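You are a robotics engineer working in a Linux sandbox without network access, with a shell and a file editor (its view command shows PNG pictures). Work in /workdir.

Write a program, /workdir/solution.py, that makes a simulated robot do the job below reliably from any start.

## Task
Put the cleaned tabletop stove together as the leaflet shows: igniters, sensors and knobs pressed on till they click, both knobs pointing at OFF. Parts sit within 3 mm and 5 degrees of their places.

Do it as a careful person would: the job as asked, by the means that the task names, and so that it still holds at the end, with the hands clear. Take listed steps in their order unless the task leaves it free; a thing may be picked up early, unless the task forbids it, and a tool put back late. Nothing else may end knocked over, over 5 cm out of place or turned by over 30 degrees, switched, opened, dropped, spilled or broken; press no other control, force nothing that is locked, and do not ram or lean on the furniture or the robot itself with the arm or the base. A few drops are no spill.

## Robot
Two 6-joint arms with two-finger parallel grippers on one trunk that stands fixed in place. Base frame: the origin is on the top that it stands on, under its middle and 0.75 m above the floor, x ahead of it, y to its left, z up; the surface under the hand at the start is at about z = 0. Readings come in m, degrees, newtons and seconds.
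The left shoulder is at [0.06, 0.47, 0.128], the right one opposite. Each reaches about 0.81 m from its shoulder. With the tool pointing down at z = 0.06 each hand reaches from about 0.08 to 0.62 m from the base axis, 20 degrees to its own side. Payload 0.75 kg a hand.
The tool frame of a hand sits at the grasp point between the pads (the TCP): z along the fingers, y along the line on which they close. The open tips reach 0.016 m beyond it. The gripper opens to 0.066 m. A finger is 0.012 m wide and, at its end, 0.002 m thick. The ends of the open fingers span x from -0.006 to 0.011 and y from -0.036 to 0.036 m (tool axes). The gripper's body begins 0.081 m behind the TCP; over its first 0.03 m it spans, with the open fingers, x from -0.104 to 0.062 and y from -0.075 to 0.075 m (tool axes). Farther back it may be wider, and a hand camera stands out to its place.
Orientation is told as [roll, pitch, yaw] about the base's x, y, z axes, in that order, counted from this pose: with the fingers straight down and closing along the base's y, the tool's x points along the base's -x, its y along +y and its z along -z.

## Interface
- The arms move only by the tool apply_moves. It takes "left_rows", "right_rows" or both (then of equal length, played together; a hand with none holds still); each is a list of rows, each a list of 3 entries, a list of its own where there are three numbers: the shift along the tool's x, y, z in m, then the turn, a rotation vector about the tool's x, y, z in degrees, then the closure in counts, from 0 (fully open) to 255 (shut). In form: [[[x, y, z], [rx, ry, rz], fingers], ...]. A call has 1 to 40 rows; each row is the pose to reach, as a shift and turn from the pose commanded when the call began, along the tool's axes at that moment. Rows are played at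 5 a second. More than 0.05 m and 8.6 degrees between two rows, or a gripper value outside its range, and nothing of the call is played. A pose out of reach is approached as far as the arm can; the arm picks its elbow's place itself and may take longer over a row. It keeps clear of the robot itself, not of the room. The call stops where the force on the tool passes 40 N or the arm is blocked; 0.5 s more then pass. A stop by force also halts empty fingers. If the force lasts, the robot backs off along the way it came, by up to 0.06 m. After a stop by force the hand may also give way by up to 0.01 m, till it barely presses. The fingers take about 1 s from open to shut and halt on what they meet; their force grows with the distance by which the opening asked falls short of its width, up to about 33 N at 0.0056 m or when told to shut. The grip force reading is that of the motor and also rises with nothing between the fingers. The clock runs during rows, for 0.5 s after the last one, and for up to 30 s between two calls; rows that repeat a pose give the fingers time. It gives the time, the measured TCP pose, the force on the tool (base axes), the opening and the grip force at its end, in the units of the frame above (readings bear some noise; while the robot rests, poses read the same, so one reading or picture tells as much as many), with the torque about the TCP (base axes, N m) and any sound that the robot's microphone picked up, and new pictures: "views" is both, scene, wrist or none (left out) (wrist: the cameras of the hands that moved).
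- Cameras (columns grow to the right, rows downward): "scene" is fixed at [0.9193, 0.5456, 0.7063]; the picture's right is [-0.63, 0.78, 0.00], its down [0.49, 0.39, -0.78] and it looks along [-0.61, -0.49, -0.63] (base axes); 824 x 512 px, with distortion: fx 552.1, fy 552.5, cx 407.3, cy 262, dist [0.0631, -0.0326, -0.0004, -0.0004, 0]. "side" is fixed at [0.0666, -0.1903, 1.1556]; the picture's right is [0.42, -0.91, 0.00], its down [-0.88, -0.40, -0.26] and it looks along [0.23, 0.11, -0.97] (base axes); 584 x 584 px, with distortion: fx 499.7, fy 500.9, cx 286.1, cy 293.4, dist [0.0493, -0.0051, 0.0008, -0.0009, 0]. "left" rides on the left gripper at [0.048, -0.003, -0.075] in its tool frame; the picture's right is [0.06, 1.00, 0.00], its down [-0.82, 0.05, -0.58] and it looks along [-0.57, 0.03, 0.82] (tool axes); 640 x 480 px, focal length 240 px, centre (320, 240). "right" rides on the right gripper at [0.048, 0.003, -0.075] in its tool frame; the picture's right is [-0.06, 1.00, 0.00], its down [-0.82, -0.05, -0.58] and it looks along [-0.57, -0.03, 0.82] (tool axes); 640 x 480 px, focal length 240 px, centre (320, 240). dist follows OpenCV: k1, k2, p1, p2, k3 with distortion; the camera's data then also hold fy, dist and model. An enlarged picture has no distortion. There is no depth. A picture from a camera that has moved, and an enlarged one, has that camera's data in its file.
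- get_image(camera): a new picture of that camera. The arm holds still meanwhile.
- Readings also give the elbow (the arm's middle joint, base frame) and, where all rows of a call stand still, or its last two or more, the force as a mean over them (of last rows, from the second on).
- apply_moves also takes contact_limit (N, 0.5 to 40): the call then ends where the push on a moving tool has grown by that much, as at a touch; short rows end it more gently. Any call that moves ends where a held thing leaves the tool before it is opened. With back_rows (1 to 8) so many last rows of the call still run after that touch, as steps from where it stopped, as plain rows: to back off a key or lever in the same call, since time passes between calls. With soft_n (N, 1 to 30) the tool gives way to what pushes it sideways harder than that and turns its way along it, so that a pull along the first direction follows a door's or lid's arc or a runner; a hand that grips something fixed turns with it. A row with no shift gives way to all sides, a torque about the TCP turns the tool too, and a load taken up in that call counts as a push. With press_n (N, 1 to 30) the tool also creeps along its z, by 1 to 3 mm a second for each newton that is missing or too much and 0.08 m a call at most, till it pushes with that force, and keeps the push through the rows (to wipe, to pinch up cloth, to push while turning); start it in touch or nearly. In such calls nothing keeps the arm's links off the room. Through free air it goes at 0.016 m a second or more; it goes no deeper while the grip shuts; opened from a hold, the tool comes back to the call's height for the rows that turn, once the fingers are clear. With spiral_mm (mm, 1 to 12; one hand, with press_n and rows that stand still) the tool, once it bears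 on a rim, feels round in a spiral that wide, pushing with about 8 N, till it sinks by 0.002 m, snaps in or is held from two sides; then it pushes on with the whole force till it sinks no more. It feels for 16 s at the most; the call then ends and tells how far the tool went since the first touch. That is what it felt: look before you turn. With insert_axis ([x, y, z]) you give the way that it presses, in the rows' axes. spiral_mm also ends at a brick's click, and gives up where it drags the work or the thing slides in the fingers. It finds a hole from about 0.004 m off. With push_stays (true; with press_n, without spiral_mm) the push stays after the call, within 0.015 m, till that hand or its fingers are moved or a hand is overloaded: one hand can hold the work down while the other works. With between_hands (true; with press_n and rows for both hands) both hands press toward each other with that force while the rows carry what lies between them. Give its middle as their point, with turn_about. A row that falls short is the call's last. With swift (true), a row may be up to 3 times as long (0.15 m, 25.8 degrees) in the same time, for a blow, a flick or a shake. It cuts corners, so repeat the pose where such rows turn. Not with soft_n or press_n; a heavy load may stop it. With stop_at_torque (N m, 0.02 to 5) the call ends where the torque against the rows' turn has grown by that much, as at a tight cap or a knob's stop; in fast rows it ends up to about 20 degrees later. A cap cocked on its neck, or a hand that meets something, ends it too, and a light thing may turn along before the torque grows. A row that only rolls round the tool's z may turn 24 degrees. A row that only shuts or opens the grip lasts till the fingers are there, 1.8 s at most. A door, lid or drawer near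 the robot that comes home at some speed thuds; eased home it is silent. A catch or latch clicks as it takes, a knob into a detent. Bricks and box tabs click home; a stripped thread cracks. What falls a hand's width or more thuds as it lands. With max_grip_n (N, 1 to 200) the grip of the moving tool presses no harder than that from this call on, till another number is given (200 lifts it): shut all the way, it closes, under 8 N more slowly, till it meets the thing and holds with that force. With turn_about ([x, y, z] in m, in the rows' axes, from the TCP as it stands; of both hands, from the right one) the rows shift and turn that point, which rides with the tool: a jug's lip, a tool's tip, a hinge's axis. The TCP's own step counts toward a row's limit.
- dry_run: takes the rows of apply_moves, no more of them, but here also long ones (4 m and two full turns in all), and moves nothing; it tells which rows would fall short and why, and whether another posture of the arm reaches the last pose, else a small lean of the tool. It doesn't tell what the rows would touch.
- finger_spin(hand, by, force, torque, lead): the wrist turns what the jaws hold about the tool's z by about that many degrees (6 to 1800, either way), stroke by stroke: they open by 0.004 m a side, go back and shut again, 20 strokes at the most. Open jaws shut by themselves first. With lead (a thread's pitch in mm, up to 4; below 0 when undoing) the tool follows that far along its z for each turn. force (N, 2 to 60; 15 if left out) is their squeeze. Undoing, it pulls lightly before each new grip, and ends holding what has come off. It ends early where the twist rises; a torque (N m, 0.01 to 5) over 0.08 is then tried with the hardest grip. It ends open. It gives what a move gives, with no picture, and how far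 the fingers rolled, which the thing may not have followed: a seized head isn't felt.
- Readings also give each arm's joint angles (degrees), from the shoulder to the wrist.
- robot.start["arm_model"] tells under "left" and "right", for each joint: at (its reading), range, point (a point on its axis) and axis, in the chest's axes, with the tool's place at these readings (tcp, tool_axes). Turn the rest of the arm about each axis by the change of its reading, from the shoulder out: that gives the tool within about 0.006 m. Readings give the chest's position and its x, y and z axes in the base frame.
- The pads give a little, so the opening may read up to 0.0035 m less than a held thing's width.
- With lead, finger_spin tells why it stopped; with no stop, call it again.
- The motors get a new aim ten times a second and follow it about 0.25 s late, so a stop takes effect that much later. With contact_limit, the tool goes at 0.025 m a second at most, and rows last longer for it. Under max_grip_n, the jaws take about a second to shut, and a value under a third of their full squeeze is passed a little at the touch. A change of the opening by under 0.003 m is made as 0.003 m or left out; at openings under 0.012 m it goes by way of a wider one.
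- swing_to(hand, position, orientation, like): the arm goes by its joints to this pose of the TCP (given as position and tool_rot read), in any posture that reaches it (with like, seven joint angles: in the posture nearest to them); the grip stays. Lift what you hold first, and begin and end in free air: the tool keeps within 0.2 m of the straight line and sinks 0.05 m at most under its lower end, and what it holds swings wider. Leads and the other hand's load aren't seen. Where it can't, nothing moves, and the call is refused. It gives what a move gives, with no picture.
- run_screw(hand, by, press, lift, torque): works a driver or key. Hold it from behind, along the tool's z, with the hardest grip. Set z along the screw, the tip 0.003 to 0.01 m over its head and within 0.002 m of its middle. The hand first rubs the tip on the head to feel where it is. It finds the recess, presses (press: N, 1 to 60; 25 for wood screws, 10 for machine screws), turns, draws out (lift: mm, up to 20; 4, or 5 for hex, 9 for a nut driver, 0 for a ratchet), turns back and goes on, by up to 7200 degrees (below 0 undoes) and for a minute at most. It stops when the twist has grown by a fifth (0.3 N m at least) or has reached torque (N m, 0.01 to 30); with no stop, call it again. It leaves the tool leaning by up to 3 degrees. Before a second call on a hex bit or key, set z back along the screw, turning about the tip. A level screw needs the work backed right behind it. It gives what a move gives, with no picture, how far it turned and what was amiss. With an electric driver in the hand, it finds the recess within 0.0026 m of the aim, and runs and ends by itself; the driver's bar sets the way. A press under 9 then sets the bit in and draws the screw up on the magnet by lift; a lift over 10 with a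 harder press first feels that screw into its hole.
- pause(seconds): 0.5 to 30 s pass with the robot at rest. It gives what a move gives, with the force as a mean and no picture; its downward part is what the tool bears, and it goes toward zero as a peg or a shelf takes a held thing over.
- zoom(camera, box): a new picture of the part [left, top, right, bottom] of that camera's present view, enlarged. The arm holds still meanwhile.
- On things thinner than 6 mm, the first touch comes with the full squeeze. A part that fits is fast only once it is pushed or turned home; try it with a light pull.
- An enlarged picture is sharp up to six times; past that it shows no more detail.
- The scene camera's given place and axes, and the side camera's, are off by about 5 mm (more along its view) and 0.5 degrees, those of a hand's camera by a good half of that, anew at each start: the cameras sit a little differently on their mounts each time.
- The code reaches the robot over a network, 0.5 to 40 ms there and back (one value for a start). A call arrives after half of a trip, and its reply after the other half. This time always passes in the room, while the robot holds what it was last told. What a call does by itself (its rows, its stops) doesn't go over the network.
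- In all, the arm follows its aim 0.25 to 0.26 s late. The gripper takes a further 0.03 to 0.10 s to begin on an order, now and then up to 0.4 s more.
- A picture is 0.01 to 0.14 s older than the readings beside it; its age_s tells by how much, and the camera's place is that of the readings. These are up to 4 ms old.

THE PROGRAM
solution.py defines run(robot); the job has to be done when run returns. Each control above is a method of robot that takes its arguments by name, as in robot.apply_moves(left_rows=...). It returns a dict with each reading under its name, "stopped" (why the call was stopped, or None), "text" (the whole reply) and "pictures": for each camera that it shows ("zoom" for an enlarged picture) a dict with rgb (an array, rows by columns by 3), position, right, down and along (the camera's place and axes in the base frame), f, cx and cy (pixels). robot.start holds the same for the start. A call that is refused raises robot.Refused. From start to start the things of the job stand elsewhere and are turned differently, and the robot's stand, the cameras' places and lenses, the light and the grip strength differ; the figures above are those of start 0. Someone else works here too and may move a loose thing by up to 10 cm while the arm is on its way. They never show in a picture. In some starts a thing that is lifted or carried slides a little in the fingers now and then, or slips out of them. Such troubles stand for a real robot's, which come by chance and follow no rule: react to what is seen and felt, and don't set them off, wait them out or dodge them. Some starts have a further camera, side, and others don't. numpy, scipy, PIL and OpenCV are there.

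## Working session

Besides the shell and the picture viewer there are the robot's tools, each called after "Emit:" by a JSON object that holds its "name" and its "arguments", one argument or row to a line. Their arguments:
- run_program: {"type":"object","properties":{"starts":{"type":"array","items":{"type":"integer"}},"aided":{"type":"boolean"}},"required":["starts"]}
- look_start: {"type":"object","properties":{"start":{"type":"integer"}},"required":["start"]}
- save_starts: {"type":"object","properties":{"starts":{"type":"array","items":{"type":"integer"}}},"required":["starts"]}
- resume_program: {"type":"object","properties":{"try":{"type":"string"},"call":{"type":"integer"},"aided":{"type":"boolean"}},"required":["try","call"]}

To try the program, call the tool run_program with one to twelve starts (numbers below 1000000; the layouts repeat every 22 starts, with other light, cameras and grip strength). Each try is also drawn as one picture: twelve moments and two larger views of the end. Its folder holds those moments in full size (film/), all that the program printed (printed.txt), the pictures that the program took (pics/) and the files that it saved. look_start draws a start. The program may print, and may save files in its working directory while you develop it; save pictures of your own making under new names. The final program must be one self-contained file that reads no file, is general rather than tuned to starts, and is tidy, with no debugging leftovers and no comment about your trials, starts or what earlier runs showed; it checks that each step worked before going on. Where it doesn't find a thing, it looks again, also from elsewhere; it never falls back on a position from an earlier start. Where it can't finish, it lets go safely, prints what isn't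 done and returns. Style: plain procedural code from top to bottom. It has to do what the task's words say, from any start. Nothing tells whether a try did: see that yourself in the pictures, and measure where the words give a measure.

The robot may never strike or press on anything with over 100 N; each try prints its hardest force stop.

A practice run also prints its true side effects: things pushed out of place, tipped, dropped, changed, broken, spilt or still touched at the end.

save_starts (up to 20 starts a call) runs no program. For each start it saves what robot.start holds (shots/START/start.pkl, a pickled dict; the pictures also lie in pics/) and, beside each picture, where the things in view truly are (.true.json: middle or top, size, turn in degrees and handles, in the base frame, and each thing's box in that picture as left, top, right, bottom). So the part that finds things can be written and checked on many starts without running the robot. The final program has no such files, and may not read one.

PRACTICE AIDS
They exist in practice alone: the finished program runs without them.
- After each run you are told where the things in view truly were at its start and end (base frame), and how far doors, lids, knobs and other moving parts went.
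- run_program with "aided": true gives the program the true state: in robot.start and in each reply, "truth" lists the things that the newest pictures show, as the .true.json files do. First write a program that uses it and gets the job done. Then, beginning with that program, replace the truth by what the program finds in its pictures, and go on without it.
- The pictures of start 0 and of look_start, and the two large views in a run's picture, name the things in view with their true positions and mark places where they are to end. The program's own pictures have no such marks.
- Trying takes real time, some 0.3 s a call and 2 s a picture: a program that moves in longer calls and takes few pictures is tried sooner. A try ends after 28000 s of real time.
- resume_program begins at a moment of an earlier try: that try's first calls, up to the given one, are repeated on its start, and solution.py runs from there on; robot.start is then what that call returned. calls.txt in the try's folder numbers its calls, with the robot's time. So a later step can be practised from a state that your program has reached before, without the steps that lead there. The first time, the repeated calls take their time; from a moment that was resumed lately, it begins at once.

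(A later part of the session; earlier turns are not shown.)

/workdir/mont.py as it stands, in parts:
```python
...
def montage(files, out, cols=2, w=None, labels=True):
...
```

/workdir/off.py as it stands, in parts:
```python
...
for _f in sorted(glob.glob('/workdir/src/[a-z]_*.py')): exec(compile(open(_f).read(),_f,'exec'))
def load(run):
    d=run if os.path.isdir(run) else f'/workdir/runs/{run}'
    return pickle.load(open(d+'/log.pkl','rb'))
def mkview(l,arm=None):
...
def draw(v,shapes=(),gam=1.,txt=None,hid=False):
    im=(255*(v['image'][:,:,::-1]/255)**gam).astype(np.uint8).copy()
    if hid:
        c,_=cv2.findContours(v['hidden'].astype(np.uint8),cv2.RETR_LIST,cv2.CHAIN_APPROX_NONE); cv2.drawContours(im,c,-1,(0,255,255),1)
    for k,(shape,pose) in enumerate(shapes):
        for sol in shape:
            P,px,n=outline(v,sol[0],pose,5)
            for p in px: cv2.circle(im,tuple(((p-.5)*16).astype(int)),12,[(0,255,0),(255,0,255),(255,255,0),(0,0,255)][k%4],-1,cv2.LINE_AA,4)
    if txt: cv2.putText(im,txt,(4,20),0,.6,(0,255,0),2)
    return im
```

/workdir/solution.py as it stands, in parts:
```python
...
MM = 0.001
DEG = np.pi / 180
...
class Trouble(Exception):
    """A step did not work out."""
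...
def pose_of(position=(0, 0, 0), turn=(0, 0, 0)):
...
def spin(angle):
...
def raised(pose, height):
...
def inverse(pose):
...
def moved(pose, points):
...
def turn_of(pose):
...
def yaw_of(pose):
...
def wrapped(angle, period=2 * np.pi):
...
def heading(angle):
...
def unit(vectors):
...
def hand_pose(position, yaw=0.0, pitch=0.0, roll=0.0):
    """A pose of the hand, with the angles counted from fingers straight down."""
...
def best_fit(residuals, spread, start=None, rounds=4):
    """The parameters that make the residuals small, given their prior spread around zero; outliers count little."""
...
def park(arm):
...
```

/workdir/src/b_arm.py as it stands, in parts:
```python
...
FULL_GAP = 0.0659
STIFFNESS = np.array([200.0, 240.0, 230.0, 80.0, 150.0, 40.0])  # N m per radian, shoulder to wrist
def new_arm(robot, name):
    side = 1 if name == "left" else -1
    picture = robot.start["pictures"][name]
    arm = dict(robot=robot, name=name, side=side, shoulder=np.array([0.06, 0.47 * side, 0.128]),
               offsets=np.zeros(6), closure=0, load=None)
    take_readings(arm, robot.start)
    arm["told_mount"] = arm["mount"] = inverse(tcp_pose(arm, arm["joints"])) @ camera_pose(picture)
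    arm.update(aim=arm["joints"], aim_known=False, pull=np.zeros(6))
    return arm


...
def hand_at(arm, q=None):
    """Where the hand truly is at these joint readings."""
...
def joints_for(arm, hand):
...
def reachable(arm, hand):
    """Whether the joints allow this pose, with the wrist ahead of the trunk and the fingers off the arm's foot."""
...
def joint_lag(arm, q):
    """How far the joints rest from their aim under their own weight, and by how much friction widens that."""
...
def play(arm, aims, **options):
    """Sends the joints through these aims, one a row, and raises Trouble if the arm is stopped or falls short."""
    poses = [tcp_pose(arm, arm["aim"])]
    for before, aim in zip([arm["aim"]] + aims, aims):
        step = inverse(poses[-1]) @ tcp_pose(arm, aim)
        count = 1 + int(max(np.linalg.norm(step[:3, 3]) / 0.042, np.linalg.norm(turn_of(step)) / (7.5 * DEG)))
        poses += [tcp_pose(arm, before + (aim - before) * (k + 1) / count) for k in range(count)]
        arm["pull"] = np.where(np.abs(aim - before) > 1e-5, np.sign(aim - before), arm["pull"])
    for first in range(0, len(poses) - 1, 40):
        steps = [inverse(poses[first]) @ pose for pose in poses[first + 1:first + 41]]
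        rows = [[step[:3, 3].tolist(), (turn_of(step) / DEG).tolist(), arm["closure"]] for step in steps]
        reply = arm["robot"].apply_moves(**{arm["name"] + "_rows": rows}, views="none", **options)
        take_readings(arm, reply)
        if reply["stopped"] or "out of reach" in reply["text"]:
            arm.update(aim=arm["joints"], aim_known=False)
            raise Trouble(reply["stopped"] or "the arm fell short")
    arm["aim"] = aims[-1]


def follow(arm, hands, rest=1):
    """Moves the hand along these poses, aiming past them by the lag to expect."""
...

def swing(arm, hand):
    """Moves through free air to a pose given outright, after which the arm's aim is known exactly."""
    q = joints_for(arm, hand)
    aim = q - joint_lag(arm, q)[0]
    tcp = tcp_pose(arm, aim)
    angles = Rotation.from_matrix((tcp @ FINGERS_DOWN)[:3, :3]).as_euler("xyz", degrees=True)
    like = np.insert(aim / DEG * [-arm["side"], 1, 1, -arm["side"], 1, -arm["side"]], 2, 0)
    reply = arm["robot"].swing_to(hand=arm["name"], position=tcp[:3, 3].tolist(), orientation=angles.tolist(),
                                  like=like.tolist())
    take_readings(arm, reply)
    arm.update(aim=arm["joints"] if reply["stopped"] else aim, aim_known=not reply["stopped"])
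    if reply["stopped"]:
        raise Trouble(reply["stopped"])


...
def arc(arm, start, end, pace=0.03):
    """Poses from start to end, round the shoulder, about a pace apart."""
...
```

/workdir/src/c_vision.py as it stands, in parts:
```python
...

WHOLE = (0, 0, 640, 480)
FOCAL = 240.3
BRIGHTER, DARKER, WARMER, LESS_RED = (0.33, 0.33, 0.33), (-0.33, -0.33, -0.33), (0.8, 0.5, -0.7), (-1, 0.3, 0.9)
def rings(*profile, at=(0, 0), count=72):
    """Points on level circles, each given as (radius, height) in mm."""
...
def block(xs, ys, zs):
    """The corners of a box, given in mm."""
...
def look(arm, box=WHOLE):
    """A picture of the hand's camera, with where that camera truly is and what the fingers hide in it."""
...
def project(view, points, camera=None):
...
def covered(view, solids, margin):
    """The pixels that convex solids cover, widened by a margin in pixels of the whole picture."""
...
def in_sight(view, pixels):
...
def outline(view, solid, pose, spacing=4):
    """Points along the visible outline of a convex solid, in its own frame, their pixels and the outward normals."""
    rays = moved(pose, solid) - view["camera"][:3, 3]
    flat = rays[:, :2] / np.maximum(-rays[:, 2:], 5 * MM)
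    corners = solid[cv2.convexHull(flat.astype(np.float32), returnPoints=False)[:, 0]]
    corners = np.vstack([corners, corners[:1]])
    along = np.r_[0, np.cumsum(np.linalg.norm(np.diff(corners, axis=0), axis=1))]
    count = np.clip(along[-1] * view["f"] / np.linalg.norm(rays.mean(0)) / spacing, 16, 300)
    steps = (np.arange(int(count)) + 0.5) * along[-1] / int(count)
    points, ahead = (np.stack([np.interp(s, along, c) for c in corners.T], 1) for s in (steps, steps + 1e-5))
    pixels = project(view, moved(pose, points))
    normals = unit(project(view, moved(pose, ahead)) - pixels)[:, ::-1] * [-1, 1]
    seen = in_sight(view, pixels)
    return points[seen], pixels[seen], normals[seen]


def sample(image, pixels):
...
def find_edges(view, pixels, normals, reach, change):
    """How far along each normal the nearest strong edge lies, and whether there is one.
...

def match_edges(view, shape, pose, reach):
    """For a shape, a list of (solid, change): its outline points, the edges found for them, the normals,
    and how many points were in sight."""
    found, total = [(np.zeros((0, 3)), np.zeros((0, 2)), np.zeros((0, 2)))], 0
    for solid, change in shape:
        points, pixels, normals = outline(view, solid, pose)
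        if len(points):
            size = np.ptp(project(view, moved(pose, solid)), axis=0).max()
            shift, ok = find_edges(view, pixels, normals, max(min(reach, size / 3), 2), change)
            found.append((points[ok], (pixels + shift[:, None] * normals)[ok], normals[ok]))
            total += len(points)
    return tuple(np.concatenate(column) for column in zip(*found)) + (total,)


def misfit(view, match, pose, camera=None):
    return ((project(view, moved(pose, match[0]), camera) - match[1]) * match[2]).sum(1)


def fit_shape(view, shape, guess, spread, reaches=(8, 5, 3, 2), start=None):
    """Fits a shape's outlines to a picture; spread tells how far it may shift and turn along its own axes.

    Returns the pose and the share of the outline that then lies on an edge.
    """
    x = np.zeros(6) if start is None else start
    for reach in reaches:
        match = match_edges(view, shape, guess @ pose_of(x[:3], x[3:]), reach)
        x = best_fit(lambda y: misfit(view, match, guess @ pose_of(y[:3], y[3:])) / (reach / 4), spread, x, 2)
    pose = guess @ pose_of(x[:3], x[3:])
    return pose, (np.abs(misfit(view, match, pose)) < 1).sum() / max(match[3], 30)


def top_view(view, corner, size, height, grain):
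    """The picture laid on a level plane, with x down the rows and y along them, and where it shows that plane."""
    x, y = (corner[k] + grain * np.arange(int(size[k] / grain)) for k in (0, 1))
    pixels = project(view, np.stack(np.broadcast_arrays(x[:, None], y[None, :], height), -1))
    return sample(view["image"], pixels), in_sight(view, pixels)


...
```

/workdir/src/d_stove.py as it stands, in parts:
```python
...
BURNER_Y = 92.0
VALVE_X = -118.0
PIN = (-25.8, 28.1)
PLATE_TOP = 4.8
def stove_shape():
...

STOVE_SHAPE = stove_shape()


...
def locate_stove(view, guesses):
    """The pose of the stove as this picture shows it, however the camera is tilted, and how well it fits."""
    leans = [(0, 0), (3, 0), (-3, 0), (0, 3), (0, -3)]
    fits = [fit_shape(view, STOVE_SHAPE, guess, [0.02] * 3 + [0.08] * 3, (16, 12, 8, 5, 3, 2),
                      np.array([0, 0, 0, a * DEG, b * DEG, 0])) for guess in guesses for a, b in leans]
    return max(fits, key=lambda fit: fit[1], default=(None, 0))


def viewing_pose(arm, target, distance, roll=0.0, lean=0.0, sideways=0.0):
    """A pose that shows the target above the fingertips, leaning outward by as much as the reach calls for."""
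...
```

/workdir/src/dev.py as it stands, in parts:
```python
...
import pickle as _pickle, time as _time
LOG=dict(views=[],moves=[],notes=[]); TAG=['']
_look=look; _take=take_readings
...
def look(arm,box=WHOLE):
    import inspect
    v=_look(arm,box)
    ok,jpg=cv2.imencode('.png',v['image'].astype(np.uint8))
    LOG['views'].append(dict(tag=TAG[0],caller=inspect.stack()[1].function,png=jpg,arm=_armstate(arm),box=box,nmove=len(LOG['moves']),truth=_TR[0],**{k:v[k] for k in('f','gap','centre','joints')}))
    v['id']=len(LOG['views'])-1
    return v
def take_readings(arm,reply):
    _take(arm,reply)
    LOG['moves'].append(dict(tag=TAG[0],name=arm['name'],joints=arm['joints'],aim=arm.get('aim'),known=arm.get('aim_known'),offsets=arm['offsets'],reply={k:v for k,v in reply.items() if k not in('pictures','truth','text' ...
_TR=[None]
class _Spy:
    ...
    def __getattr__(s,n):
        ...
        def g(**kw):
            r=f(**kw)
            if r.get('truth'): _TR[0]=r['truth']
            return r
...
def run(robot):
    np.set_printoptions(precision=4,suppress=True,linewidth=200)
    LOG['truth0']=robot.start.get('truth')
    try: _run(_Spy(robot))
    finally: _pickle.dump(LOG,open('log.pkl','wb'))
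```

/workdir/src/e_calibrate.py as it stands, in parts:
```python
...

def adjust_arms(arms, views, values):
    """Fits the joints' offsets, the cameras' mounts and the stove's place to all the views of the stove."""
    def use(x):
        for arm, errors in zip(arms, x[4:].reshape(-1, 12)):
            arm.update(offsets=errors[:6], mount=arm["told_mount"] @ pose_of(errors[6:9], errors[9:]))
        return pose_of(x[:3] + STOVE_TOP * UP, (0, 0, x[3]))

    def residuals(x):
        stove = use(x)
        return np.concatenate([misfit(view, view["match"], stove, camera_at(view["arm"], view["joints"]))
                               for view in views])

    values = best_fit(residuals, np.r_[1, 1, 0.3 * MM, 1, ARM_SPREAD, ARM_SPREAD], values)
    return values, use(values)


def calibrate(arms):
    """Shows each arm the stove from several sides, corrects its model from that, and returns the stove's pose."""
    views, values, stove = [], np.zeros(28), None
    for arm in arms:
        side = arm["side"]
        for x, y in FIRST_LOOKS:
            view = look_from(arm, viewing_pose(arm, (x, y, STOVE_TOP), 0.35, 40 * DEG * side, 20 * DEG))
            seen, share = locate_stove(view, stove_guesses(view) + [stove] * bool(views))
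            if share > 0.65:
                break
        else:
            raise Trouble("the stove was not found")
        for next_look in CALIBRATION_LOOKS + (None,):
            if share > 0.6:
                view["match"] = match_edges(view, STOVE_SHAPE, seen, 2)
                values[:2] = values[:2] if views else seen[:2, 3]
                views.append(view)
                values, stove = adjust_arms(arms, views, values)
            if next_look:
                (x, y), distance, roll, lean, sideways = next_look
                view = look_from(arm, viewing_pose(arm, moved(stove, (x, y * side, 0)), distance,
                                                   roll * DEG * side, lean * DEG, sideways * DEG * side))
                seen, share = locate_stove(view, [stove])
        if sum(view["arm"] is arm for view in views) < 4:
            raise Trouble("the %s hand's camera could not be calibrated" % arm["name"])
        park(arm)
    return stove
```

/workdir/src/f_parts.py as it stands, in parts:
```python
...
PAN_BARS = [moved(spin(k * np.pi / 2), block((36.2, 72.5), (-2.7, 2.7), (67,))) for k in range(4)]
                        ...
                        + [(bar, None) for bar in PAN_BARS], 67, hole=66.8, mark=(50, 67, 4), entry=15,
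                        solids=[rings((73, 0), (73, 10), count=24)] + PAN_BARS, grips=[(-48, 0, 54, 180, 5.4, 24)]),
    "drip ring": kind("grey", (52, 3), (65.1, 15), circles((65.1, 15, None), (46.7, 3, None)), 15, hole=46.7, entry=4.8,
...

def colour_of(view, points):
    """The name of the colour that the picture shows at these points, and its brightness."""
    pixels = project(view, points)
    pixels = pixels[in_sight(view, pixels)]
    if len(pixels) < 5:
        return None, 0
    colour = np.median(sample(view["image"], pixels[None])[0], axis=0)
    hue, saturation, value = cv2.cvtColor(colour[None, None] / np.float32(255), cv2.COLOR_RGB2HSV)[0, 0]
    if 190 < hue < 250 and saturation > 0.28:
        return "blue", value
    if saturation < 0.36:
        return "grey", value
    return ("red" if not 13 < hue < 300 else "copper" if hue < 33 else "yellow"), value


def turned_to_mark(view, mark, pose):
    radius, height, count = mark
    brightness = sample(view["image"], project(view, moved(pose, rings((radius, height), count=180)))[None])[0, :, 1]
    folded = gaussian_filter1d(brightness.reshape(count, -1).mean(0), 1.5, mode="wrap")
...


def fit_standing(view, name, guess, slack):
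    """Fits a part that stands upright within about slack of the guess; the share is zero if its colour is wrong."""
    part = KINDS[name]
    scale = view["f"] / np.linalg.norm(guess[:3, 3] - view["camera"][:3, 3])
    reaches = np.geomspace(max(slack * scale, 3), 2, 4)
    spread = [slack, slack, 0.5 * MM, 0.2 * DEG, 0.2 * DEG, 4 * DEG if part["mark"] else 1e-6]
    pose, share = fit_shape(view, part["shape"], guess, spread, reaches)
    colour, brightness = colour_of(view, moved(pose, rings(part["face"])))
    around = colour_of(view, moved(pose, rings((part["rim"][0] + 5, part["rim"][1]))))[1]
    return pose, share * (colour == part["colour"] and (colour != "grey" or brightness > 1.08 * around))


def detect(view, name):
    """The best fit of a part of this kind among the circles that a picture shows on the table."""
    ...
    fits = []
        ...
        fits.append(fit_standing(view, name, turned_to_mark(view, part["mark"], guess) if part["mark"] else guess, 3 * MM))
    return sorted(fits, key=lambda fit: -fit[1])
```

```bash
cd /workdir && python3 - <<'E'
p='/workdir/src/c_vision.py'; s=open(p).read()
s=s.replace('''WHOLE = (0, 0, 640, 480)
''','''WHOLE, NEARER = (0, 0, 640, 480), (120, 0, 520, 300)
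''')
s=s.replace('''    """Points along the visible outline of a convex solid, in its own frame, their pixels and the outward normals."""''','''    """Points along the outline of a convex solid, in its own frame, with their pixels and outward normals."""''')
s=s.replace('''np.linalg.norm(rays.mean(0)) / spacing, 16, 300)''','''np.linalg.norm(rays.mean(0)) / spacing, 24, 200)''')
s=s.replace('''    normals = unit(project(view, moved(pose, ahead)) - pixels)[:, ::-1] * [-1, 1]
    seen = in_sight(view, pixels)
    return points[seen], pixels[seen], normals[seen]
''','''    return points, pixels, unit(project(view, moved(pose, ahead)) - pixels)[:, ::-1] * [-1, 1]
''')
a=s.index('def match_edges'); b=s.index('def misfit')
s=s[:a]+'''def match_edges(view, shape, pose, reach):
    """For a shape, a list of (solid, change): its outline points, the edges found for them, the normals,
    and how many points should have been found."""
    found, shown, total = [(np.zeros((0, 3)), np.zeros((0, 2)), np.zeros((0, 2)))], 0, 0
    for solid, change in shape:
        points, pixels, normals = outline(view, solid, pose)
        seen = in_sight(view, pixels)
        shown, total = shown + seen.sum(), total + len(seen)
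        if seen.any():
            shift, ok = find_edges(view, pixels[seen], normals[seen], np.clip(np.ptp(pixels, axis=0).max() / 3, 2, reach), change)
            found.append((points[seen][ok], (pixels[seen] + shift[:, None] * normals[seen])[ok], normals[seen][ok]))
    return tuple(np.concatenate(column) for column in zip(*found)) + (max(shown, min(0.6 * total, 80)),)


'''+s[b:]
a=s.index('def fit_shape'); b=s.index('def top_view')
s=s[:a]+'''def fit_shape(view, shape, guess, spread, slack, start=None):
    """Fits a shape's outlines to edges up to slack away; spread tells how far it may shift and turn on its own axes.

    Returns the pose and the share of the outline that then lies on an edge.
    """
    scale = view["f"] / np.linalg.norm(moved(guess, shape[0][0].mean(0)) - view["camera"][:3, 3])
    near = max(1, 0.35 * MM * scale)
    x = np.zeros(6) if start is None else start
    for reach in np.geomspace(max(slack * scale, 3 * near), 2 * near, 5):
        match = match_edges(view, shape, guess @ pose_of(x[:3], x[3:]), reach)
        x = best_fit(lambda y: misfit(view, match, guess @ pose_of(y[:3], y[3:])) / (reach / 4), spread, x, 2)
    pose = guess @ pose_of(x[:3], x[3:])
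    return pose, (np.abs(misfit(view, match, pose)) < near).sum() / match[3]


'''+s[b:]
open(p,'w').write(s)

p='/workdir/src/d_stove.py'; s=open(p).read()
s=s.replace('''[0.02] * 3 + [0.08] * 3, (16, 12, 8, 5, 3, 2),
                      np.array([0, 0, 0, a * DEG, b * DEG, 0])) for guess in guesses for a, b in leans]''','''[0.02] * 3 + [0.08] * 3, 0.018, np.array([0, 0, 0, a, b, 0]) * DEG)
            for guess in guesses for a, b in leans]''')
s=s.replace('''STOVE_SHAPE = stove_shape()
''','''def stove_solids():
    """The stove and the leaflet's stand behind it, whose leaning board is told as steps."""
    solids = [block((-147, 88), (-185, 185), (-58, 0)), block((108, 335), (-215, 215), (-58, -28))]
    solids += [block((x, x + 16), (-215, 215), (2.14 * (x - 135), 2.14 * (x - 120))) for x in range(112, 260, 16)]
    for y in (BURNER_Y, -BURNER_Y):
        solids += [rings((15, 0), (15, 22), at=(0, y), count=12), rings((8, 0), (8, 20), at=(VALVE_X, y), count=12)]
        solids += [rings((3, 0), (3, 15), at=(PIN[0], y + side * PIN[1]), count=8) for side in (-1, 1)]
    return solids


STOVE_SHAPE, STOVE_SOLIDS = stove_shape(), stove_solids()
''')
open(p,'w').write(s)

p='/workdir/src/f_parts.py'; s=open(p).read()
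s=s.replace('''solids=[rings((73, 0), (73, 10), count=24)] + PAN_BARS, grips''','''solids=[rings((73, 0), (73, 10), count=24)] + [np.vstack([bar, bar * [1, 1, 0]]) for bar in PAN_BARS],
                        grips''')
a=s.index('def colour_of'); b=s.index('def turned_to_mark')
s=s[:a]+'''def colour_at(view, points):
    pixels = project(view, points)
    pixels = pixels[in_sight(view, pixels)]
    return np.median(sample(view["image"], pixels[None])[0], axis=0) + 1 if len(pixels) else np.ones(3, np.float32)


def colour_name(colour, table):
    """Names a colour by how it differs from the dark grey of the table beside it."""
    hue, saturation, value = cv2.cvtColor((colour / table)[None, None], cv2.COLOR_RGB2HSV)[0, 0]
    if saturation < 0.3:
        return "grey" if value > 1.12 else "dark"
    return "blue" if 180 < hue < 260 else "yellow" if 33 < hue < 70 else "copper" if 12 < hue <= 33 else "red"


'''+s[b:]
a=s.index('def fit_standing'); b=s.index('def detect')
s=s[:a]+'''def fit_standing(view, name, guess, slack):
    """Fits a part that stands on the table within slack of the guess; the share is zero if its colour is wrong."""
    part = KINDS[name]
    spread = [slack, slack, 0.5 * MM, 0.2 * DEG, 0.2 * DEG, 4 * DEG if part["mark"] else 1e-6]
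    pose, share = fit_shape(view, part["shape"], guess, spread, slack)
    face, table = (colour_at(view, moved(pose, rings(circle))) for circle in (part["face"], np.add(part["rim"], (5, 0))))
    return pose, share * (colour_name(face, table) == part["colour"])


'''+s[b:]
s=s.replace('''    return sorted(fits, key=lambda fit: -fit[1])
''','''    return max(fits, key=lambda fit: fit[1], default=(None, 0))
''')
open(p,'w').write(s)

p='/workdir/src/b_arm.py'; s=open(p).read()
s=s.replace('''arm.update(aim=arm["joints"], aim_known=False, pull=np.zeros(6))''','''arm.update(aim=arm["joints"], pull=np.zeros(6))''')
s=s.replace('''            arm.update(aim=arm["joints"], aim_known=False)''','''            arm["aim"] = arm["joints"]''')
s=s.replace('''    arm.update(aim=arm["joints"] if reply["stopped"] else aim, aim_known=not reply["stopped"])''','''    arm["aim"] = arm["joints"] if reply["stopped"] else aim''')
s=s.replace('''def swing(arm, hand):''','''def nudge(arm, hand):
    """Moves the aim by what the joints still lack, and across their friction where they have to turn back."""
    lack = joints_for(arm, hand) - arm["joints"]
    lack *= np.abs(lack) > 0.03 * DEG
    turning_back = np.sign(lack) * (lack * arm["pull"] < 0)
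    play(arm, [arm["aim"] + lack + 1.4 * turning_back * joint_lag(arm, arm["joints"])[1]] * 2)


def settle(arm, hand, within, point=(0, 0, 0)):
    """Corrects the hand's place until a point of it is this near its goal sideways, and near it in height."""
    for k in range(8):
        error = moved(hand, point) - moved(hand_at(arm), point)
        if np.hypot(*error[:2]) < within * (1 + k / 7) and abs(error[2]) < 3 * within:
            dbg('settle',k,error/MM)  #dbg
            return
        nudge(arm, hand)
    dbg('unsettled',(moved(hand, point) - moved(hand_at(arm), point))/MM)  #dbg


def lead_for(arm, point, force):
    """By how much the joints' aim has to lead for a point of the hand to push straight down with this force."""
    heights = [moved(hand_at(arm, arm["joints"] + step), point)[2] for step in 1e-4 * np.eye(7, 6)]
    return -force * (np.array(heights[:6]) - heights[6]) / 1e-4 / STIFFNESS


def relax(arm):
    """Takes the aim back to where the arm is, so that it pushes on nothing."""
    play(arm, [arm["joints"] - joint_lag(arm, arm["joints"])[0]] * 2)


def set_fingers(arm, gap):
    arm["closure"] = int(np.clip(255 * (1 - gap / FULL_GAP), 0, 255))
    play(arm, [arm["aim"]] * 2)


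def swing(arm, hand):''')
open(p,'w').write(s)

p='/workdir/src/e_calibrate.py'; s=open(p).read()
s=s.replace('''def adjust_arms(''','''def parking_pose(arm):
    return hand_pose((0.26, 0.5 * arm["side"], 0.22))


def look_from(arm, hand, box=WHOLE):
    follow(arm, arc(arm, hand_at(arm), hand), rest=2)
    return look(arm, box)


def adjust_arms(''')
s=s.replace('''        park(arm)
''','''        follow(arm, arc(arm, hand_at(arm), parking_pose(arm)))
''')
open(p,'w').write(s)
p='/workdir/off.py'; s=open(p).read()
s=s.replace('''            P,px,n=outline(v,sol[0],pose,5)
''','''            P,px,n=outline(v,sol[0],pose,5); px=px[in_sight(v,px)]
''').replace('def load(run):','def dbg(*a): pass\ndef load(run):')
open(p,'w').write(s)
E
cat > src/g_room.py <<'E'
# ---------------------------------------------------------------- what stands where, and the ways between

ROBOT_SOLIDS = [rings((55, 0), (55, 500), count=16)] + [rings((98, 0), (98, 160), at=(60, y), count=24) for y in (470, -470)]
SURVEY_SPOTS = ((0.19, 0.03, 0.32), (0.3, 0.2, 0.41), (0.3, 0.33, 0.41), (0.33, 0.47, 0.41))  # x, y to the side, distance
MAP_CORNER, MAP_GRAIN, MAP_SIZE = np.array([-0.2, -0.9]), 2 * MM, (600, 900)


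def new_world(arms, stove):
    things = [dict(name=name, pose=None, seen=False, fitted=False)
              for name in KINDS for _ in range(1 if name == "plate" or "small" in name or "large" in name else 2)]
    return dict(arms=arms, stove=stove, things=things, shape=list(STOVE_SHAPE))


def solids_of(thing):
    return [moved(thing["pose"], solid) for solid in KINDS[thing["name"]]["solids"]]


def obstacles(world, but=None, seen_only=False):
    others = [thing for thing in world["things"]
              if thing is not but and thing["pose"] is not None and (thing["seen"] or not seen_only)]
    return [moved(world["stove"], solid) for solid in STOVE_SOLIDS] + [s for thing in others for s in solids_of(thing)]


def well_shown(view, name, pose):
    """Whether a picture would show a part at this pose fully, from above and large enough to be judged."""
    rim = moved(pose, rings(KINDS[name]["rim"]))
    pixels = project(view, rim)
    ray = unit(rim.mean(0) - view["camera"][:3, 3])
    return in_sight(view, pixels).mean() > 0.8 and ray[2] < -0.75 and np.ptp(pixels, axis=0).min() > 10


def take_stock(world, view, wanted=None):
    """Checks the loose things where a picture should show them, and looks in it for those that are missing."""
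    for thing in world["things"]:
        name, pose, share = thing["name"], thing["pose"], 0
        if thing["fitted"] or any(arm["load"] is thing for arm in world["arms"]):
            continue
        rest = dict(view, hidden=view["hidden"] | covered(view, obstacles(world, thing, True) + ROBOT_SOLIDS, 0))
        if pose is not None and (thing is wanted or well_shown(rest, name, pose)):
            pose, share = fit_standing(view, name, pose, 4 * MM)
            if share<=0.6: dbg('lost',name,view['id'],share,thing['pose'][:3,3])  #dbg
            thing["seen"] = share > 0.6
        if not thing["seen"]:
            pose, share = detect(rest, name)
            thing["seen"] = share > 0.72 and well_shown(rest, name, pose)
            if thing['seen']: dbg('found',name,view['id'],round(share,2),pose[:3,3])  #dbg
        if thing["seen"] and share:
            thing["pose"] = pose


def survey(world, spots, until=None):
    """Looks at the table from above these (arm, x, y, distance) in turn, until the given thing has been seen."""
    for arm, x, y, distance in spots:
        if until and until["seen"]:
            return
        bearing = np.arctan2(y - arm["shoulder"][1], x - arm["shoulder"][0])
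        travel(world, arm, viewing_pose(arm, (x, y, 0), distance, wrapped(-arm["side"] * np.pi / 2 - bearing)))
        take_stock(world, look(arm, NEARER))


def survey_spots(world):
    return [(arm, x, y * arm["side"] - 0.04, distance) for arm in world["arms"] for x, y, distance in SURVEY_SPOTS]


def height_map(solids):
    heights = np.zeros(MAP_SIZE, np.float32)
    for solid in sorted(solids, key=lambda solid: solid[:, 2].max()):
        corners = np.round((solid[:, 1::-1] - MAP_CORNER[::-1]) / MAP_GRAIN).astype(np.int32)
        cv2.fillConvexPoly(heights, cv2.convexHull(corners), float(solid[:, 2].max()))
    return heights


def widened(heights, margin):
    size = 1 + 2 * int(round(margin / MAP_GRAIN))
    return cv2.dilate(heights, cv2.getStructuringElement(cv2.MORPH_ELLIPSE, (size, size)))


def depth_in(heights, points):
    """How far the worst of these points lies under the tops of things; below zero, how far above them."""
    cells = np.clip(np.round((points[:, :2] - MAP_CORNER) / MAP_GRAIN).astype(int), 0, np.array(MAP_SIZE) - 1)
    return (heights[cells[:, 0], cells[:, 1]] - points[:, 2]).max()


def hand_cloud(gap):
    """Points on the fingers, the gripper's body and its cameras, in the hand's frame."""
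    points = []
    for h in np.r_[0:20:4, 20:92:8]:
        back, front, thick = (np.interp(h, (0, 16, 36, 52, 68), size) for size in
                              ((-5.2, -11, -20, -26, -32), (5.2, 9, 14, 20, 25), (2, 8, 17, 25, 29)))
        ys = 500 * gap + np.array([0, thick / 2, thick])
        points.append(block(np.linspace(back, front, 5), np.r_[ys, -ys], (-h,)))
    for xs, half, zs in (((-41, 24), 77, (-91, -126)), ((24, 54), 22, (-88, -108)), ((-114, -41), 35, (-104, -150))):
        points.append(block(np.linspace(*xs, 5), np.linspace(-half, half, half // 6), zs))
    return np.vstack(points)


def travel(world, arm, goal):
    """Takes the hand to a pose: straight up, across at a height that clears everything, and straight down."""
    for other in world["arms"]:
        if other is not arm and np.linalg.norm(hand_at(other)[:3, 3] - parking_pose(other)[:3, 3]) > 0.03:
            carry(world, other, parking_pose(other))
            swing(other, parking_pose(other))
    carry(world, arm, goal)


def carry(world, arm, goal):
    start = hand_at(arm)
    cloud = hand_cloud(arm["gap"])
    if arm["load"]:
        cloud = np.vstack([cloud] + [moved(arm["in_hand"], solid) for solid in KINDS[arm["load"]["name"]]["solids"]])
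    heights = widened(height_map(obstacles(world, arm["load"])), 20 * MM)
    way = [(hand[2, 3], depth_in(heights, moved(hand, cloud)) + 25 * MM) for hand in [start] + arc(arm, start, goal, 0.015)]
    level = max([z + depth for z, depth in way if depth > 0], default=0)
    corners = [start] + [raised(hand, max(level - hand[2, 3], 0)) for hand in (start, goal)] + [goal]
    follow(arm, [hand for a, b in zip(corners, corners[1:]) for hand in arc(arm, a, b) + [b]], rest=1)


# ---------------------------------------------------------------- choosing a grip

PITCHES = np.array([0, -8, 8, -16, 16, -23, 23, -30, -36]) * DEG
ROOM = ((2 * MM, 1000), (4 * MM, 6), (8 * MM, 2), (14 * MM, 0.6))  # a margin, and the cost of not having it


def strain(arm, maps, hand, cloud, lift):
    """How awkward it is to bring the hand straight down to this pose; very large if it cannot be done."""
    if not reachable(arm, hand) or not reachable(arm, raised(hand, lift)):
        return 1000
    q = joints_for(arm, hand) / DEG
    points = moved(hand, cloud)
    cost = sum(weight * np.clip(depth_in(heights, points) / (4 * MM), 0, 1) for heights, (_, weight) in zip(maps, ROOM))
    return cost + (max(62 - q[2], 0) / 12) ** 2 + (q[3] / 40) ** 2 + (q[5] / 135) ** 8


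def plan_move(world, thing, target):
    """The best way to take a thing to a target pose: (cost, arm, grip, turn at taking, turn at placing)."""
    part = KINDS[thing["name"]]
    heights = height_map(obstacles(world, thing) + ROBOT_SOLIDS)
    maps = [widened(heights, margin) for margin, _ in ROOM]
    count = part["mark"][2] if part["mark"] else 24
    turns = [spin(2 * np.pi * k / count) for k in range(count)]
    plans = []
    for arm, (x, y, z, yaw, held, opening), pitch in itertools.product(world["arms"], part["grips"], PITCHES):
        grip = hand_pose(np.array([x, y, z]) * MM, yaw * DEG, pitch)
        cloud = hand_cloud((opening + 2) * MM)
        ends = [[strain(arm, maps, pose @ turn @ grip, cloud, lift) for turn in turns]
                for pose, lift in ((thing["pose"], 0.14), (target, 0.07))]
        cost = min(ends[0]) + min(ends[1]) + (pitch / (20 * DEG if pitch < 0 else 14 * DEG)) ** 2
        plans.append(dict(cost=cost, arm=arm, grip=grip, held=held * MM, opening=opening * MM,
                          take=turns[np.argmin(ends[0])], put=turns[np.argmin(ends[1])]))
    return min(plans, key=lambda plan: plan["cost"])
E
cat > src/h_work.py <<'E'
# ---------------------------------------------------------------- taking and fitting a part

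def find(world, thing):
    if not thing["seen"]:
        last = thing["pose"][:2, 3] if thing["pose"] is not None else np.zeros(2)
        survey(world, sorted(survey_spots(world), key=lambda spot: np.hypot(*(spot[1:3] - last))), thing)
    if not thing["seen"]:
        raise Trouble("it was not found")


def take(world, thing, plan):
    """Grips a thing, after two looks on the way down to see that it is still there."""
    arm, part, planned = plan["arm"], KINDS[thing["name"]], thing["pose"]
    top = max(solid[:, 2].max() for solid in part["solids"])
    set_fingers(arm, plan["opening"])
    for height in (max(0.09, top + 0.04), top + 0.012):
        hand = thing["pose"] @ plan["take"] @ plan["grip"]
        hand = raised(hand, height - hand[2, 3])
        if height > 0.08:
            travel(world, arm, hand)
        else:
            follow(arm, arc(arm, hand_at(arm), hand, 0.015))
        take_stock(world, look(arm, WHOLE if part["hole"] else NEARER), thing)
        if not thing["seen"] or np.linalg.norm(thing["pose"][:3, 3] - planned[:3, 3]) > 8 * MM:
            raise Trouble("it is not where it was")
    hand = thing["pose"] @ plan["take"] @ plan["grip"]
    settle(arm, raised(hand, top + 0.005 - hand[2, 3]), 1 * MM)
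    nudge(arm, raised(hand, 1 * MM))
    settle(arm, hand, 0.5 * MM)
    set_fingers(arm, 0)
    dbg('gap',arm['gap'],plan['held'])  #dbg
    if abs(arm["gap"] - plan["held"]) > 2 * MM:
        raise Trouble("the grip missed it")
    arm["load"], arm["in_hand"] = thing, inverse(hand_at(arm)) @ thing["pose"] @ plan["take"]
    arm["in_hand"][1, 3] = inverse(plan["grip"])[1, 3]


def measure_load(arm, view):
    """Corrects where the held part lies in the hand."""
    shape = [(moved(arm["in_hand"], solid), change) for solid, change in KINDS[arm["load"]["name"]]["shape"]]
    spread = np.r_[np.array([1.5, 0.5, 1.5]) * MM, np.array([1, 3, 1.5]) * DEG]
    pose, share = fit_shape(view, shape, view["hand"], spread, 3 * MM)
    slip = inverse(view["hand"]) @ pose
    dbg('in hand',view['id'],round(share,2),slip[:3,3]/MM,turn_of(slip)/DEG)  #dbg
    if share > 0.4:
        arm["in_hand"] = slip @ arm["in_hand"]


def height_over(arm, seat):
    return (hand_at(arm) @ arm["in_hand"])[2, 3] - seat[2, 3]


def press(arm, force):
    """Pushes the held part down in steps up to this force, and tells whether it clicked."""
    start, clicked = arm["aim"], False
    for push in np.arange(4, force + 1, 6):
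        play(arm, [start + lead_for(arm, arm["in_hand"][:3, 3], push)] * 3)
        clicked = "click" in arm["reply"]["text"]
        dbg('press',push,(hand_at(arm) @ arm["in_hand"])[:3,3]/MM,arm['reply'].get(arm['name']+'_mean force'),{k:v for k,v in arm['reply'].items() if 'sound' in k},clicked)  #dbg
        if clicked:
            break
    relax(arm)
    return clicked


def insert(arm, seat):
    """Lowers the held part into its seat, trying round about if it meets the rim."""
    part, point = KINDS[arm["load"]["name"]], arm["in_hand"][:3, 3]
    entry = part["entry"] * MM
    for offset in [np.zeros(3)] + [1.6 * MM * heading(k * np.pi / 3) for k in (0, 3, 1, 4, 2, 5)]:
        home = pose_of(offset) @ seat @ inverse(arm["in_hand"])
        settle(arm, raised(home, entry + 4 * MM), 0.4 * MM, point)
        nudge(arm, raised(home, entry - 6 * MM))
        dbg('entered',((hand_at(arm) @ arm["in_hand"])[:3,3]-seat[:3,3])/MM)  #dbg
        if height_over(arm, seat) < entry - 2.5 * MM:
            break
    else:
        raise Trouble("it would not go in")
    if height_over(arm, seat) > 1 * MM:
        nudge(arm, home)
    dbg('down',((hand_at(arm) @ arm["in_hand"])[:3,3]-seat[:3,3])/MM)  #dbg
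    clicked = press(arm, 34 if part["clicks"] else 4)
    dbg('home',((hand_at(arm) @ arm["in_hand"])[:3,3]-seat[:3,3])/MM,clicked)  #dbg


def place(world, thing, plan, seat):
    arm, part = plan["arm"], KINDS[thing["name"]]
    target = world["stove"] @ seat @ plan["put"]
    travel(world, arm, raised(target @ inverse(arm["in_hand"]), 0.06 if part["hole"] else part["entry"] * MM + 0.03))
    view = look(arm, WHOLE if part["hole"] else NEARER)
    measure_load(arm, view)
    stove, share = fit_shape(view, world["shape"], world["stove"], [0.5 * MM] * 3 + [0.1 * DEG] * 3, 3 * MM)  #dbg
    dbg('stove',round(share,2),((stove@seat)-(world['stove']@seat))[:3,3]/MM)  #dbg
    home = target @ inverse(arm["in_hand"])
    if part["hole"]:
        settle(arm, raised(home, 0.047), 0.7 * MM, arm["in_hand"][:3, 3])
    follow(arm, arc(arm, hand_at(arm), raised(home, part["entry"] * MM + 9 * MM), 0.01))
    insert(arm, target)
    set_fingers(arm, plan["opening"])
    thing["pose"], arm["load"] = target, None
    follow(arm, arc(arm, hand_at(arm), raised(hand_at(arm), 0.06), 0.012), rest=2)
    view = look(arm, WHOLE if part["hole"] else NEARER)
    pose, share = fit_shape(view, part["shape"], target, [1.5 * MM] * 3 + [2 * DEG] * 3, 3 * MM)
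    dbg('check',view['id'],round(share,2),(pose-target)[:3,3]/MM,turn_of(inverse(target)@pose)/DEG)  #dbg
    thing["fitted"] = True


def seats(x, z, y=0):
    return [pose_of(np.array([x, side * BURNER_Y + y, z]) * MM) for side in (1, -1)]


def leaflet():
    """The leaflet's steps: the parts' names with their seats on the stove, the left burner's before the right's."""
    steps = [("flame sensor", seats(PIN[0], PLATE_TOP, -PIN[1])), ("igniter", seats(PIN[0], PLATE_TOP, PIN[1])),
             ("drip ring", seats(0, 0))]
    for name, z in (("burner base", 4.8), ("flame ring", 27), ("burner cap", 38)):
        steps += [(size + name, [seat]) for size, seat in zip(("large ", "small "), seats(0, z))]
    return steps + [("pan support", seats(0, 0)), ("bezel", seats(VALVE_X, 0)), ("knob", seats(VALVE_X, 8))]


def run(robot):
    arms = [new_arm(robot, name) for name in ("left", "right")]
    for arm in arms:
        swing(arm, parking_pose(arm))
    world = new_world(arms, calibrate(arms))
    LOG['world']=world; dbg('stove',world['stove'][:3,3],yaw_of(world['stove'])/DEG)  #dbg
    survey(world, survey_spots(world))
    for name, places in leaflet():
        for seat in places:
            for attempt in range(3):
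                things = [thing for thing in world["things"] if thing["name"] == name and not thing["fitted"]]
                TAG[0]=name  #dbg
                try:
                    for thing in things:
                        find(world, thing)
                    thing = max(things, key=lambda thing: thing["pose"][1, 3])
                    plan = plan_move(world, thing, world["stove"] @ seat)
                    dbg('==',name,plan['arm']['name'],round(plan['cost'],1),'pitch',round(np.arcsin(-plan['grip'][0,2])/DEG),'call',NCALL[0])  #dbg
                    if plan["cost"] > 100:
                        raise Trouble("there is no room to grip it")
                    take(world, thing, plan)
                    place(world, thing, plan, seat)
                    break
                except Trouble as trouble:
                    print(name, trouble)
                    if any(arm["load"] for arm in arms):
                        return
    for arm in arms:
        carry(world, arm, parking_pose(arm))
E
python3 - <<'E'
p='/workdir/src/dev.py'; s=open(p).read()
s=s.replace("TAG=['']","TAG=['']; NCALL=[0]\ndef dbg(*a):\n    t=' '.join(np.array2string(x,precision=1 if np.abs(x).max()>.7 or x.size<3 or np.abs(x).max()<.05 else 3,suppress_small=True) if isinstance(x,np.ndarray) else str(x) for x in a); LOG['notes'].append((NCALL[0],t)); open('dbg.txt','a').write('%d %s\\n'%(NCALL[0],t))")
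s=s.replace("            r=f(**kw)\n","            NCALL[0]+=1; r=f(**kw)\n            if r.get('stopped') or 'sound' in r['text'] or 'out of reach' in r['text']: dbg('   reply:',r.get('stopped'),[l for l in r['text'].split('\\n') if 'sound' in l or 'reach' in l])\n")
s=s.replace("    finally: _pickle.dump(LOG,open('log.pkl','wb'))","    finally:\n        w=LOG.pop('world',None)\n        if w: LOG['stove']=w['stove']; LOG['things']=w['things']\n        _pickle.dump(LOG,open('log.pkl','wb'))")
s=s.replace("truth=_TR[0],","truth=_TR[0],load=arm['load'] and arm['load']['name'],things=[dict(t) for t in LOG['world']['things']] if 'world' in LOG else None,stove=LOG['world']['stove'] if 'world' in LOG else None,")
s=s.replace("aim=arm.get('aim'),known=arm.get('aim_known'),","aim=arm.get('aim'),call=NCALL[0],")
open(p,'w').write(s)
E
cat > mk.sh <<'E'
#!/bin/bash
# builds solution.py with the harness; "final" builds it without
cd /workdir/src
if [ "$1" = final ]; then for f in [a-z]_*.py; do grep -v '#dbg' $f; echo; echo; done | python3 -c "import sys;sys.stdout.write(sys.stdin.read().rstrip()+'\n')" > ../solution.py
else for f in [a-z]_*.py "$@" dev.py; do cat $f; echo; echo; done > ../solution.py; fi
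python3 -m py_compile ../solution.py
E
./mk.sh
cat > tmp/sv.py <<'E'
import sys,time; sys.path.insert(0,'/workdir')
from off import *
import off
off.dbg=print
for r in sys.argv[1:]:
    L=load(r); arms={}
    for l in L['views']: arms[l['arm']['name']]=dict(l['arm'],load=None)
    W=new_world(list(arms.values()),L['stove']); t=time.time()
    for i,l in enumerate(L['views']):
        if l['tag']=='survey': v=mkview(l); v['id']=i; take_stock(W,v)
    print([t['name'] for t in W['things'] if not t['seen']],time.time()-t)
    for name,places in leaflet():
        for seat in places:
            th=[t for t in W['things'] if t['name']==name and not t['fitted'] and t['seen']]
            if not th: continue
            th=max(th,key=lambda t:t['pose'][1,3]); t=time.time(); p=plan_move(W,th,W['stove']@seat)
            print(name,p['arm']['name'],'%.1f'%p['cost'],round(np.arcsin(-p['grip'][0,2])/DEG),'%.1fs'%(time.time()-t)); th.update(pose=W['stove']@seat,fitted=True)
E
python3 tmp/sv.py 014_start17
```

```text
found knob 14 0.98 [0.1883 0.0546 0.0001]
found knob 14 0.94 [ 0.1888 -0.1224 -0.    ]
found large burner base 15 0.9 [0.1071 0.2482 0.0001]
found bezel 15 1.0 [0.122  0.1453 0.    ]
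found pan support 16 0.95 [ 0.2471  0.2317 -0.0001]
found drip ring 16 1.0 [0.411  0.2472 0.0007]
found large flame ring 16 1.0 [0.2808 0.3685 0.0004]
found plate 17 1.0 [0.455  0.4455 0.0002]
found large burner cap 17 1.0 [ 0.2467  0.4729 -0.0001]
found bezel 36 1.0 [ 0.0712 -0.1404  0.    ]
found pan support 38 0.95 [ 0.2179 -0.3567 -0.    ]
found drip ring 38 0.98 [ 0.4522 -0.3487  0.0004]
found small burner cap 38 1.0 [ 0.4742 -0.4658 -0.0001]
found small flame ring 38 1.0 [ 0.359  -0.4712  0.0003]
found small burner base 39 0.83 [ 0.2562 -0.5066  0.0001]
['flame sensor', 'flame sensor', 'igniter', 'igniter'] 9.531765460968018
drip ring left 0.0 0 0.3s
drip ring right 0.0 0 0.3s
large burner base left 0.3 -8 0.1s
small burner base right 0.0 0 0.1s
large flame ring left 0.2 -8 0.1s
small flame ring right 0.0 0 0.1s
large burner cap left 0.2 -8 0.1s
small burner cap right 0.0 0 0.1s
pan support left 0.5 0 0.0s
pan support right 0.0 0 0.0s
bezel left 0.3 -8 0.1s
bezel right 2.0 -23 0.1s
knob left 0.2 -8 0.0s
knob right 0.3 -8 0.0s
```

Emit:
{"name": "run_program", "arguments": {
  "starts": [0],
  "aided": true
}}

```text
start 0: the program ran to its end; ended at 160 s after 86 calls; force stops 1, the hardest at 40 N; side effects: gs sensor0 is still touched; picture: runs/015_start0/film.png
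truly, at the start (base frame, m): drip ring middle [0.502, 0.245, 0.008], turned -85.0 degrees; large burner base middle [0.244, 0.388, 0.014], turned -118.0 degrees; large flame ring middle [0.341, 0.398, 0.008], turned -87.0 degrees; large burner cap middle [0.323, 0.48, 0.007], turned -78.0 degrees; pan support middle [0.268, 0.241, 0.034], turned -89.0 degrees; knob bezel middle [0.122, 0.071, 0.004], turned -58.0 degrees; drip ring middle [0.527, -0.347, 0.008], turned -93.0 degrees; small burner base middle [0.277, -0.49, 0.014], turned -106.0 degrees; small flame ring middle [0.357, -0.485, 0.008], turned -74.0 degrees; small burner cap middle [0.443, -0.473, 0.007], turned -85.0 degrees; pan support middle [0.205, -0.351, 0.034], turned -95.0 degrees; knob bezel middle [0.325, -0.337, 0.004], turned -101.0 degrees; igniter middle [0.183, -0.075, 0.017], turned -176.0 degrees; flame sensor middle [0.186, 0.012, 0.017], turned -143.0 degrees; stove knob middle [0.213, 0.071, 0.013], turned -121.0 degrees; igniter middle [0.246, -0.048, 0.017], turned -175.0 degrees
truly, at the end (base frame, m): drip ring middle [0.502, 0.245, 0.008], turned -85.0 degrees; large burner base middle [0.244, 0.388, 0.014], turned -118.0 degrees; large flame ring middle [0.341, 0.398, 0.008], turned -87.0 degrees; large burner cap middle [0.323, 0.48, 0.007], turned -78.0 degrees; pan support middle [0.268, 0.241, 0.034], turned -89.0 degrees; knob bezel middle [0.122, 0.071, 0.004], turned -58.0 degrees; drip ring middle [0.527, -0.347, 0.008], turned -93.0 degrees; small burner base middle [0.277, -0.49, 0.014], turned -106.0 degrees; small flame ring middle [0.357, -0.485, 0.008], turned -74.0 degrees; small burner cap middle [0.443, -0.473, 0.007], turned -85.0 degrees; pan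 support middle [0.205, -0.351, 0.034], turned -95.0 degrees; knob bezel middle [0.325, -0.337, 0.004], turned -101.0 degrees; igniter middle [0.183, -0.075, 0.017], turned -176.0 degrees; flame sensor middle [0.402, 0.009, 0.08], turned -162.0 degrees; stove knob middle [0.213, 0.071, 0.013], turned -121.0 degrees; igniter middle [0.246, -0.048, 0.017], turned -175.0 degrees
flame sensor stopped in row 3 (right hand): the force on the tool passed its limit at 40 N (the readings are from after the stop); the commanded pose is now the measured one
```

```bash
cd /workdir && cat runs/015_start0/dbg.txt; cat > show.py <<'E'
import sys,re
from off import *
def show(run,ids,cols=3,w=640,gam=.75,out='tmp/a.png',marks=True):
    L=load(run); ims=[]
    for i in ids:
        l=L['views'][i]; v=mkview(l); sh=[]
        if marks and l.get('things'):
            for t in l['things']:
                if t['pose'] is not None and not (l['load']==t['name'] and not t['fitted']): sh.append((KINDS[t['name']]['shape'],t['pose']))
            if l['load']: sh.append((KINDS[l['load']]['shape'],v['hand']@l['arm']['in_hand']))
        ims.append(draw(v,sh,gam,'%d %s %s'%(i,l['tag'],l['caller'])))
    mont.montage(ims,out,cols,w)
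if __name__=='__main__':
    ids=[]
    for a in sys.argv[2].split(','):
        ids+=list(range(int(a.split('-')[0]),int(a.split('-')[-1])+1))
    show(sys.argv[1],ids,*[int(x) for x in sys.argv[3:5]],marks=len(sys.argv)<6)
E
python3 show.py 015_start0 14,18,22-24
```

```text
32 stove [ 0.429 -0.059  0.058] -0.3003277897170142
34 found flame sensor 14 0.92 [0.188 0.009 0.   ]
34 found flame sensor 14 0.9 [ 0.179 -0.041  0.   ]
34 found igniter 14 0.92 [ 0.184 -0.078  0.   ]
34 found igniter 14 0.88 [ 0.247 -0.051  0.   ]
36 found knob 15 0.94 [ 0.216  0.068 -0.   ]
38 found pan support 16 0.87 [ 0.272  0.239 -0.001]
40 found plate 17 1.0 [0.506 0.447 0.   ]
40 found large burner cap 17 1.0 [0.329 0.478 0.001]
40 found large flame ring 17 1.0 [0.346 0.396 0.001]
40 found large burner base 17 0.93 [ 0.249  0.386 -0.   ]
44 found knob 18 1.0 [ 0.216 -0.145  0.001]
44 found bezel 18 0.98 [0.124 0.07  0.   ]
46 found bezel 19 1.0 [ 0.325 -0.341  0.   ]
48 found pan support 20 0.9 [ 0.205 -0.354  0.001]
48 found drip ring 20 1.0 [ 0.526 -0.351  0.   ]
48 found small burner cap 20 0.94 [ 0.442 -0.476  0.   ]
50 found small flame ring 21 1.0 [ 0.354 -0.489  0.   ]
50 found small burner base 21 0.94 [ 0.275 -0.492  0.   ]
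50 == flame sensor right 0.7 pitch -16 call 50
56 settle 1 [ 0.2 -0.1  0.9]
57 settle 0 [-0.   0.1 -1. ]
58 gap 0.0108 0.0112
60 in hand 24 0.52 [-1.5  0.6  0.6] [-0.015 -0.189 -0.221]
60 stove 0.65 [ 0.309 -0.07  -0.237]
69 unsettled [ 1.2 -0.7  1.6]
70 entered [0.2 1.2 7.9]
78 unsettled [0.4 0.7 1.1]
79 entered [-0.2  1.5  6.7]
80 down [-0.2  1.5  2.2]
81 press 4 [403.7   6.5  64.6] [-1.11, 0.35, 7.78] {} False
82 press 10 [403.7   6.5  64.4] [-1.47, 0.34, 14.83] {} False
83 press 16 [403.3   6.6  63.2] [-0.95, -0.22, 21.54] {} False
84 press 22 [403.1   6.3  59.4] [1.75, 3.82, 23.8] {} False
85 press 28 [403.    6.2  59.1] [1.34, 3.22, 31.45] {} False
86    reply: stopped in row 3 (right hand): the force on the tool passed its limit at 40 N (the readings are from after the stop); the commanded pose is now the measured one []
```

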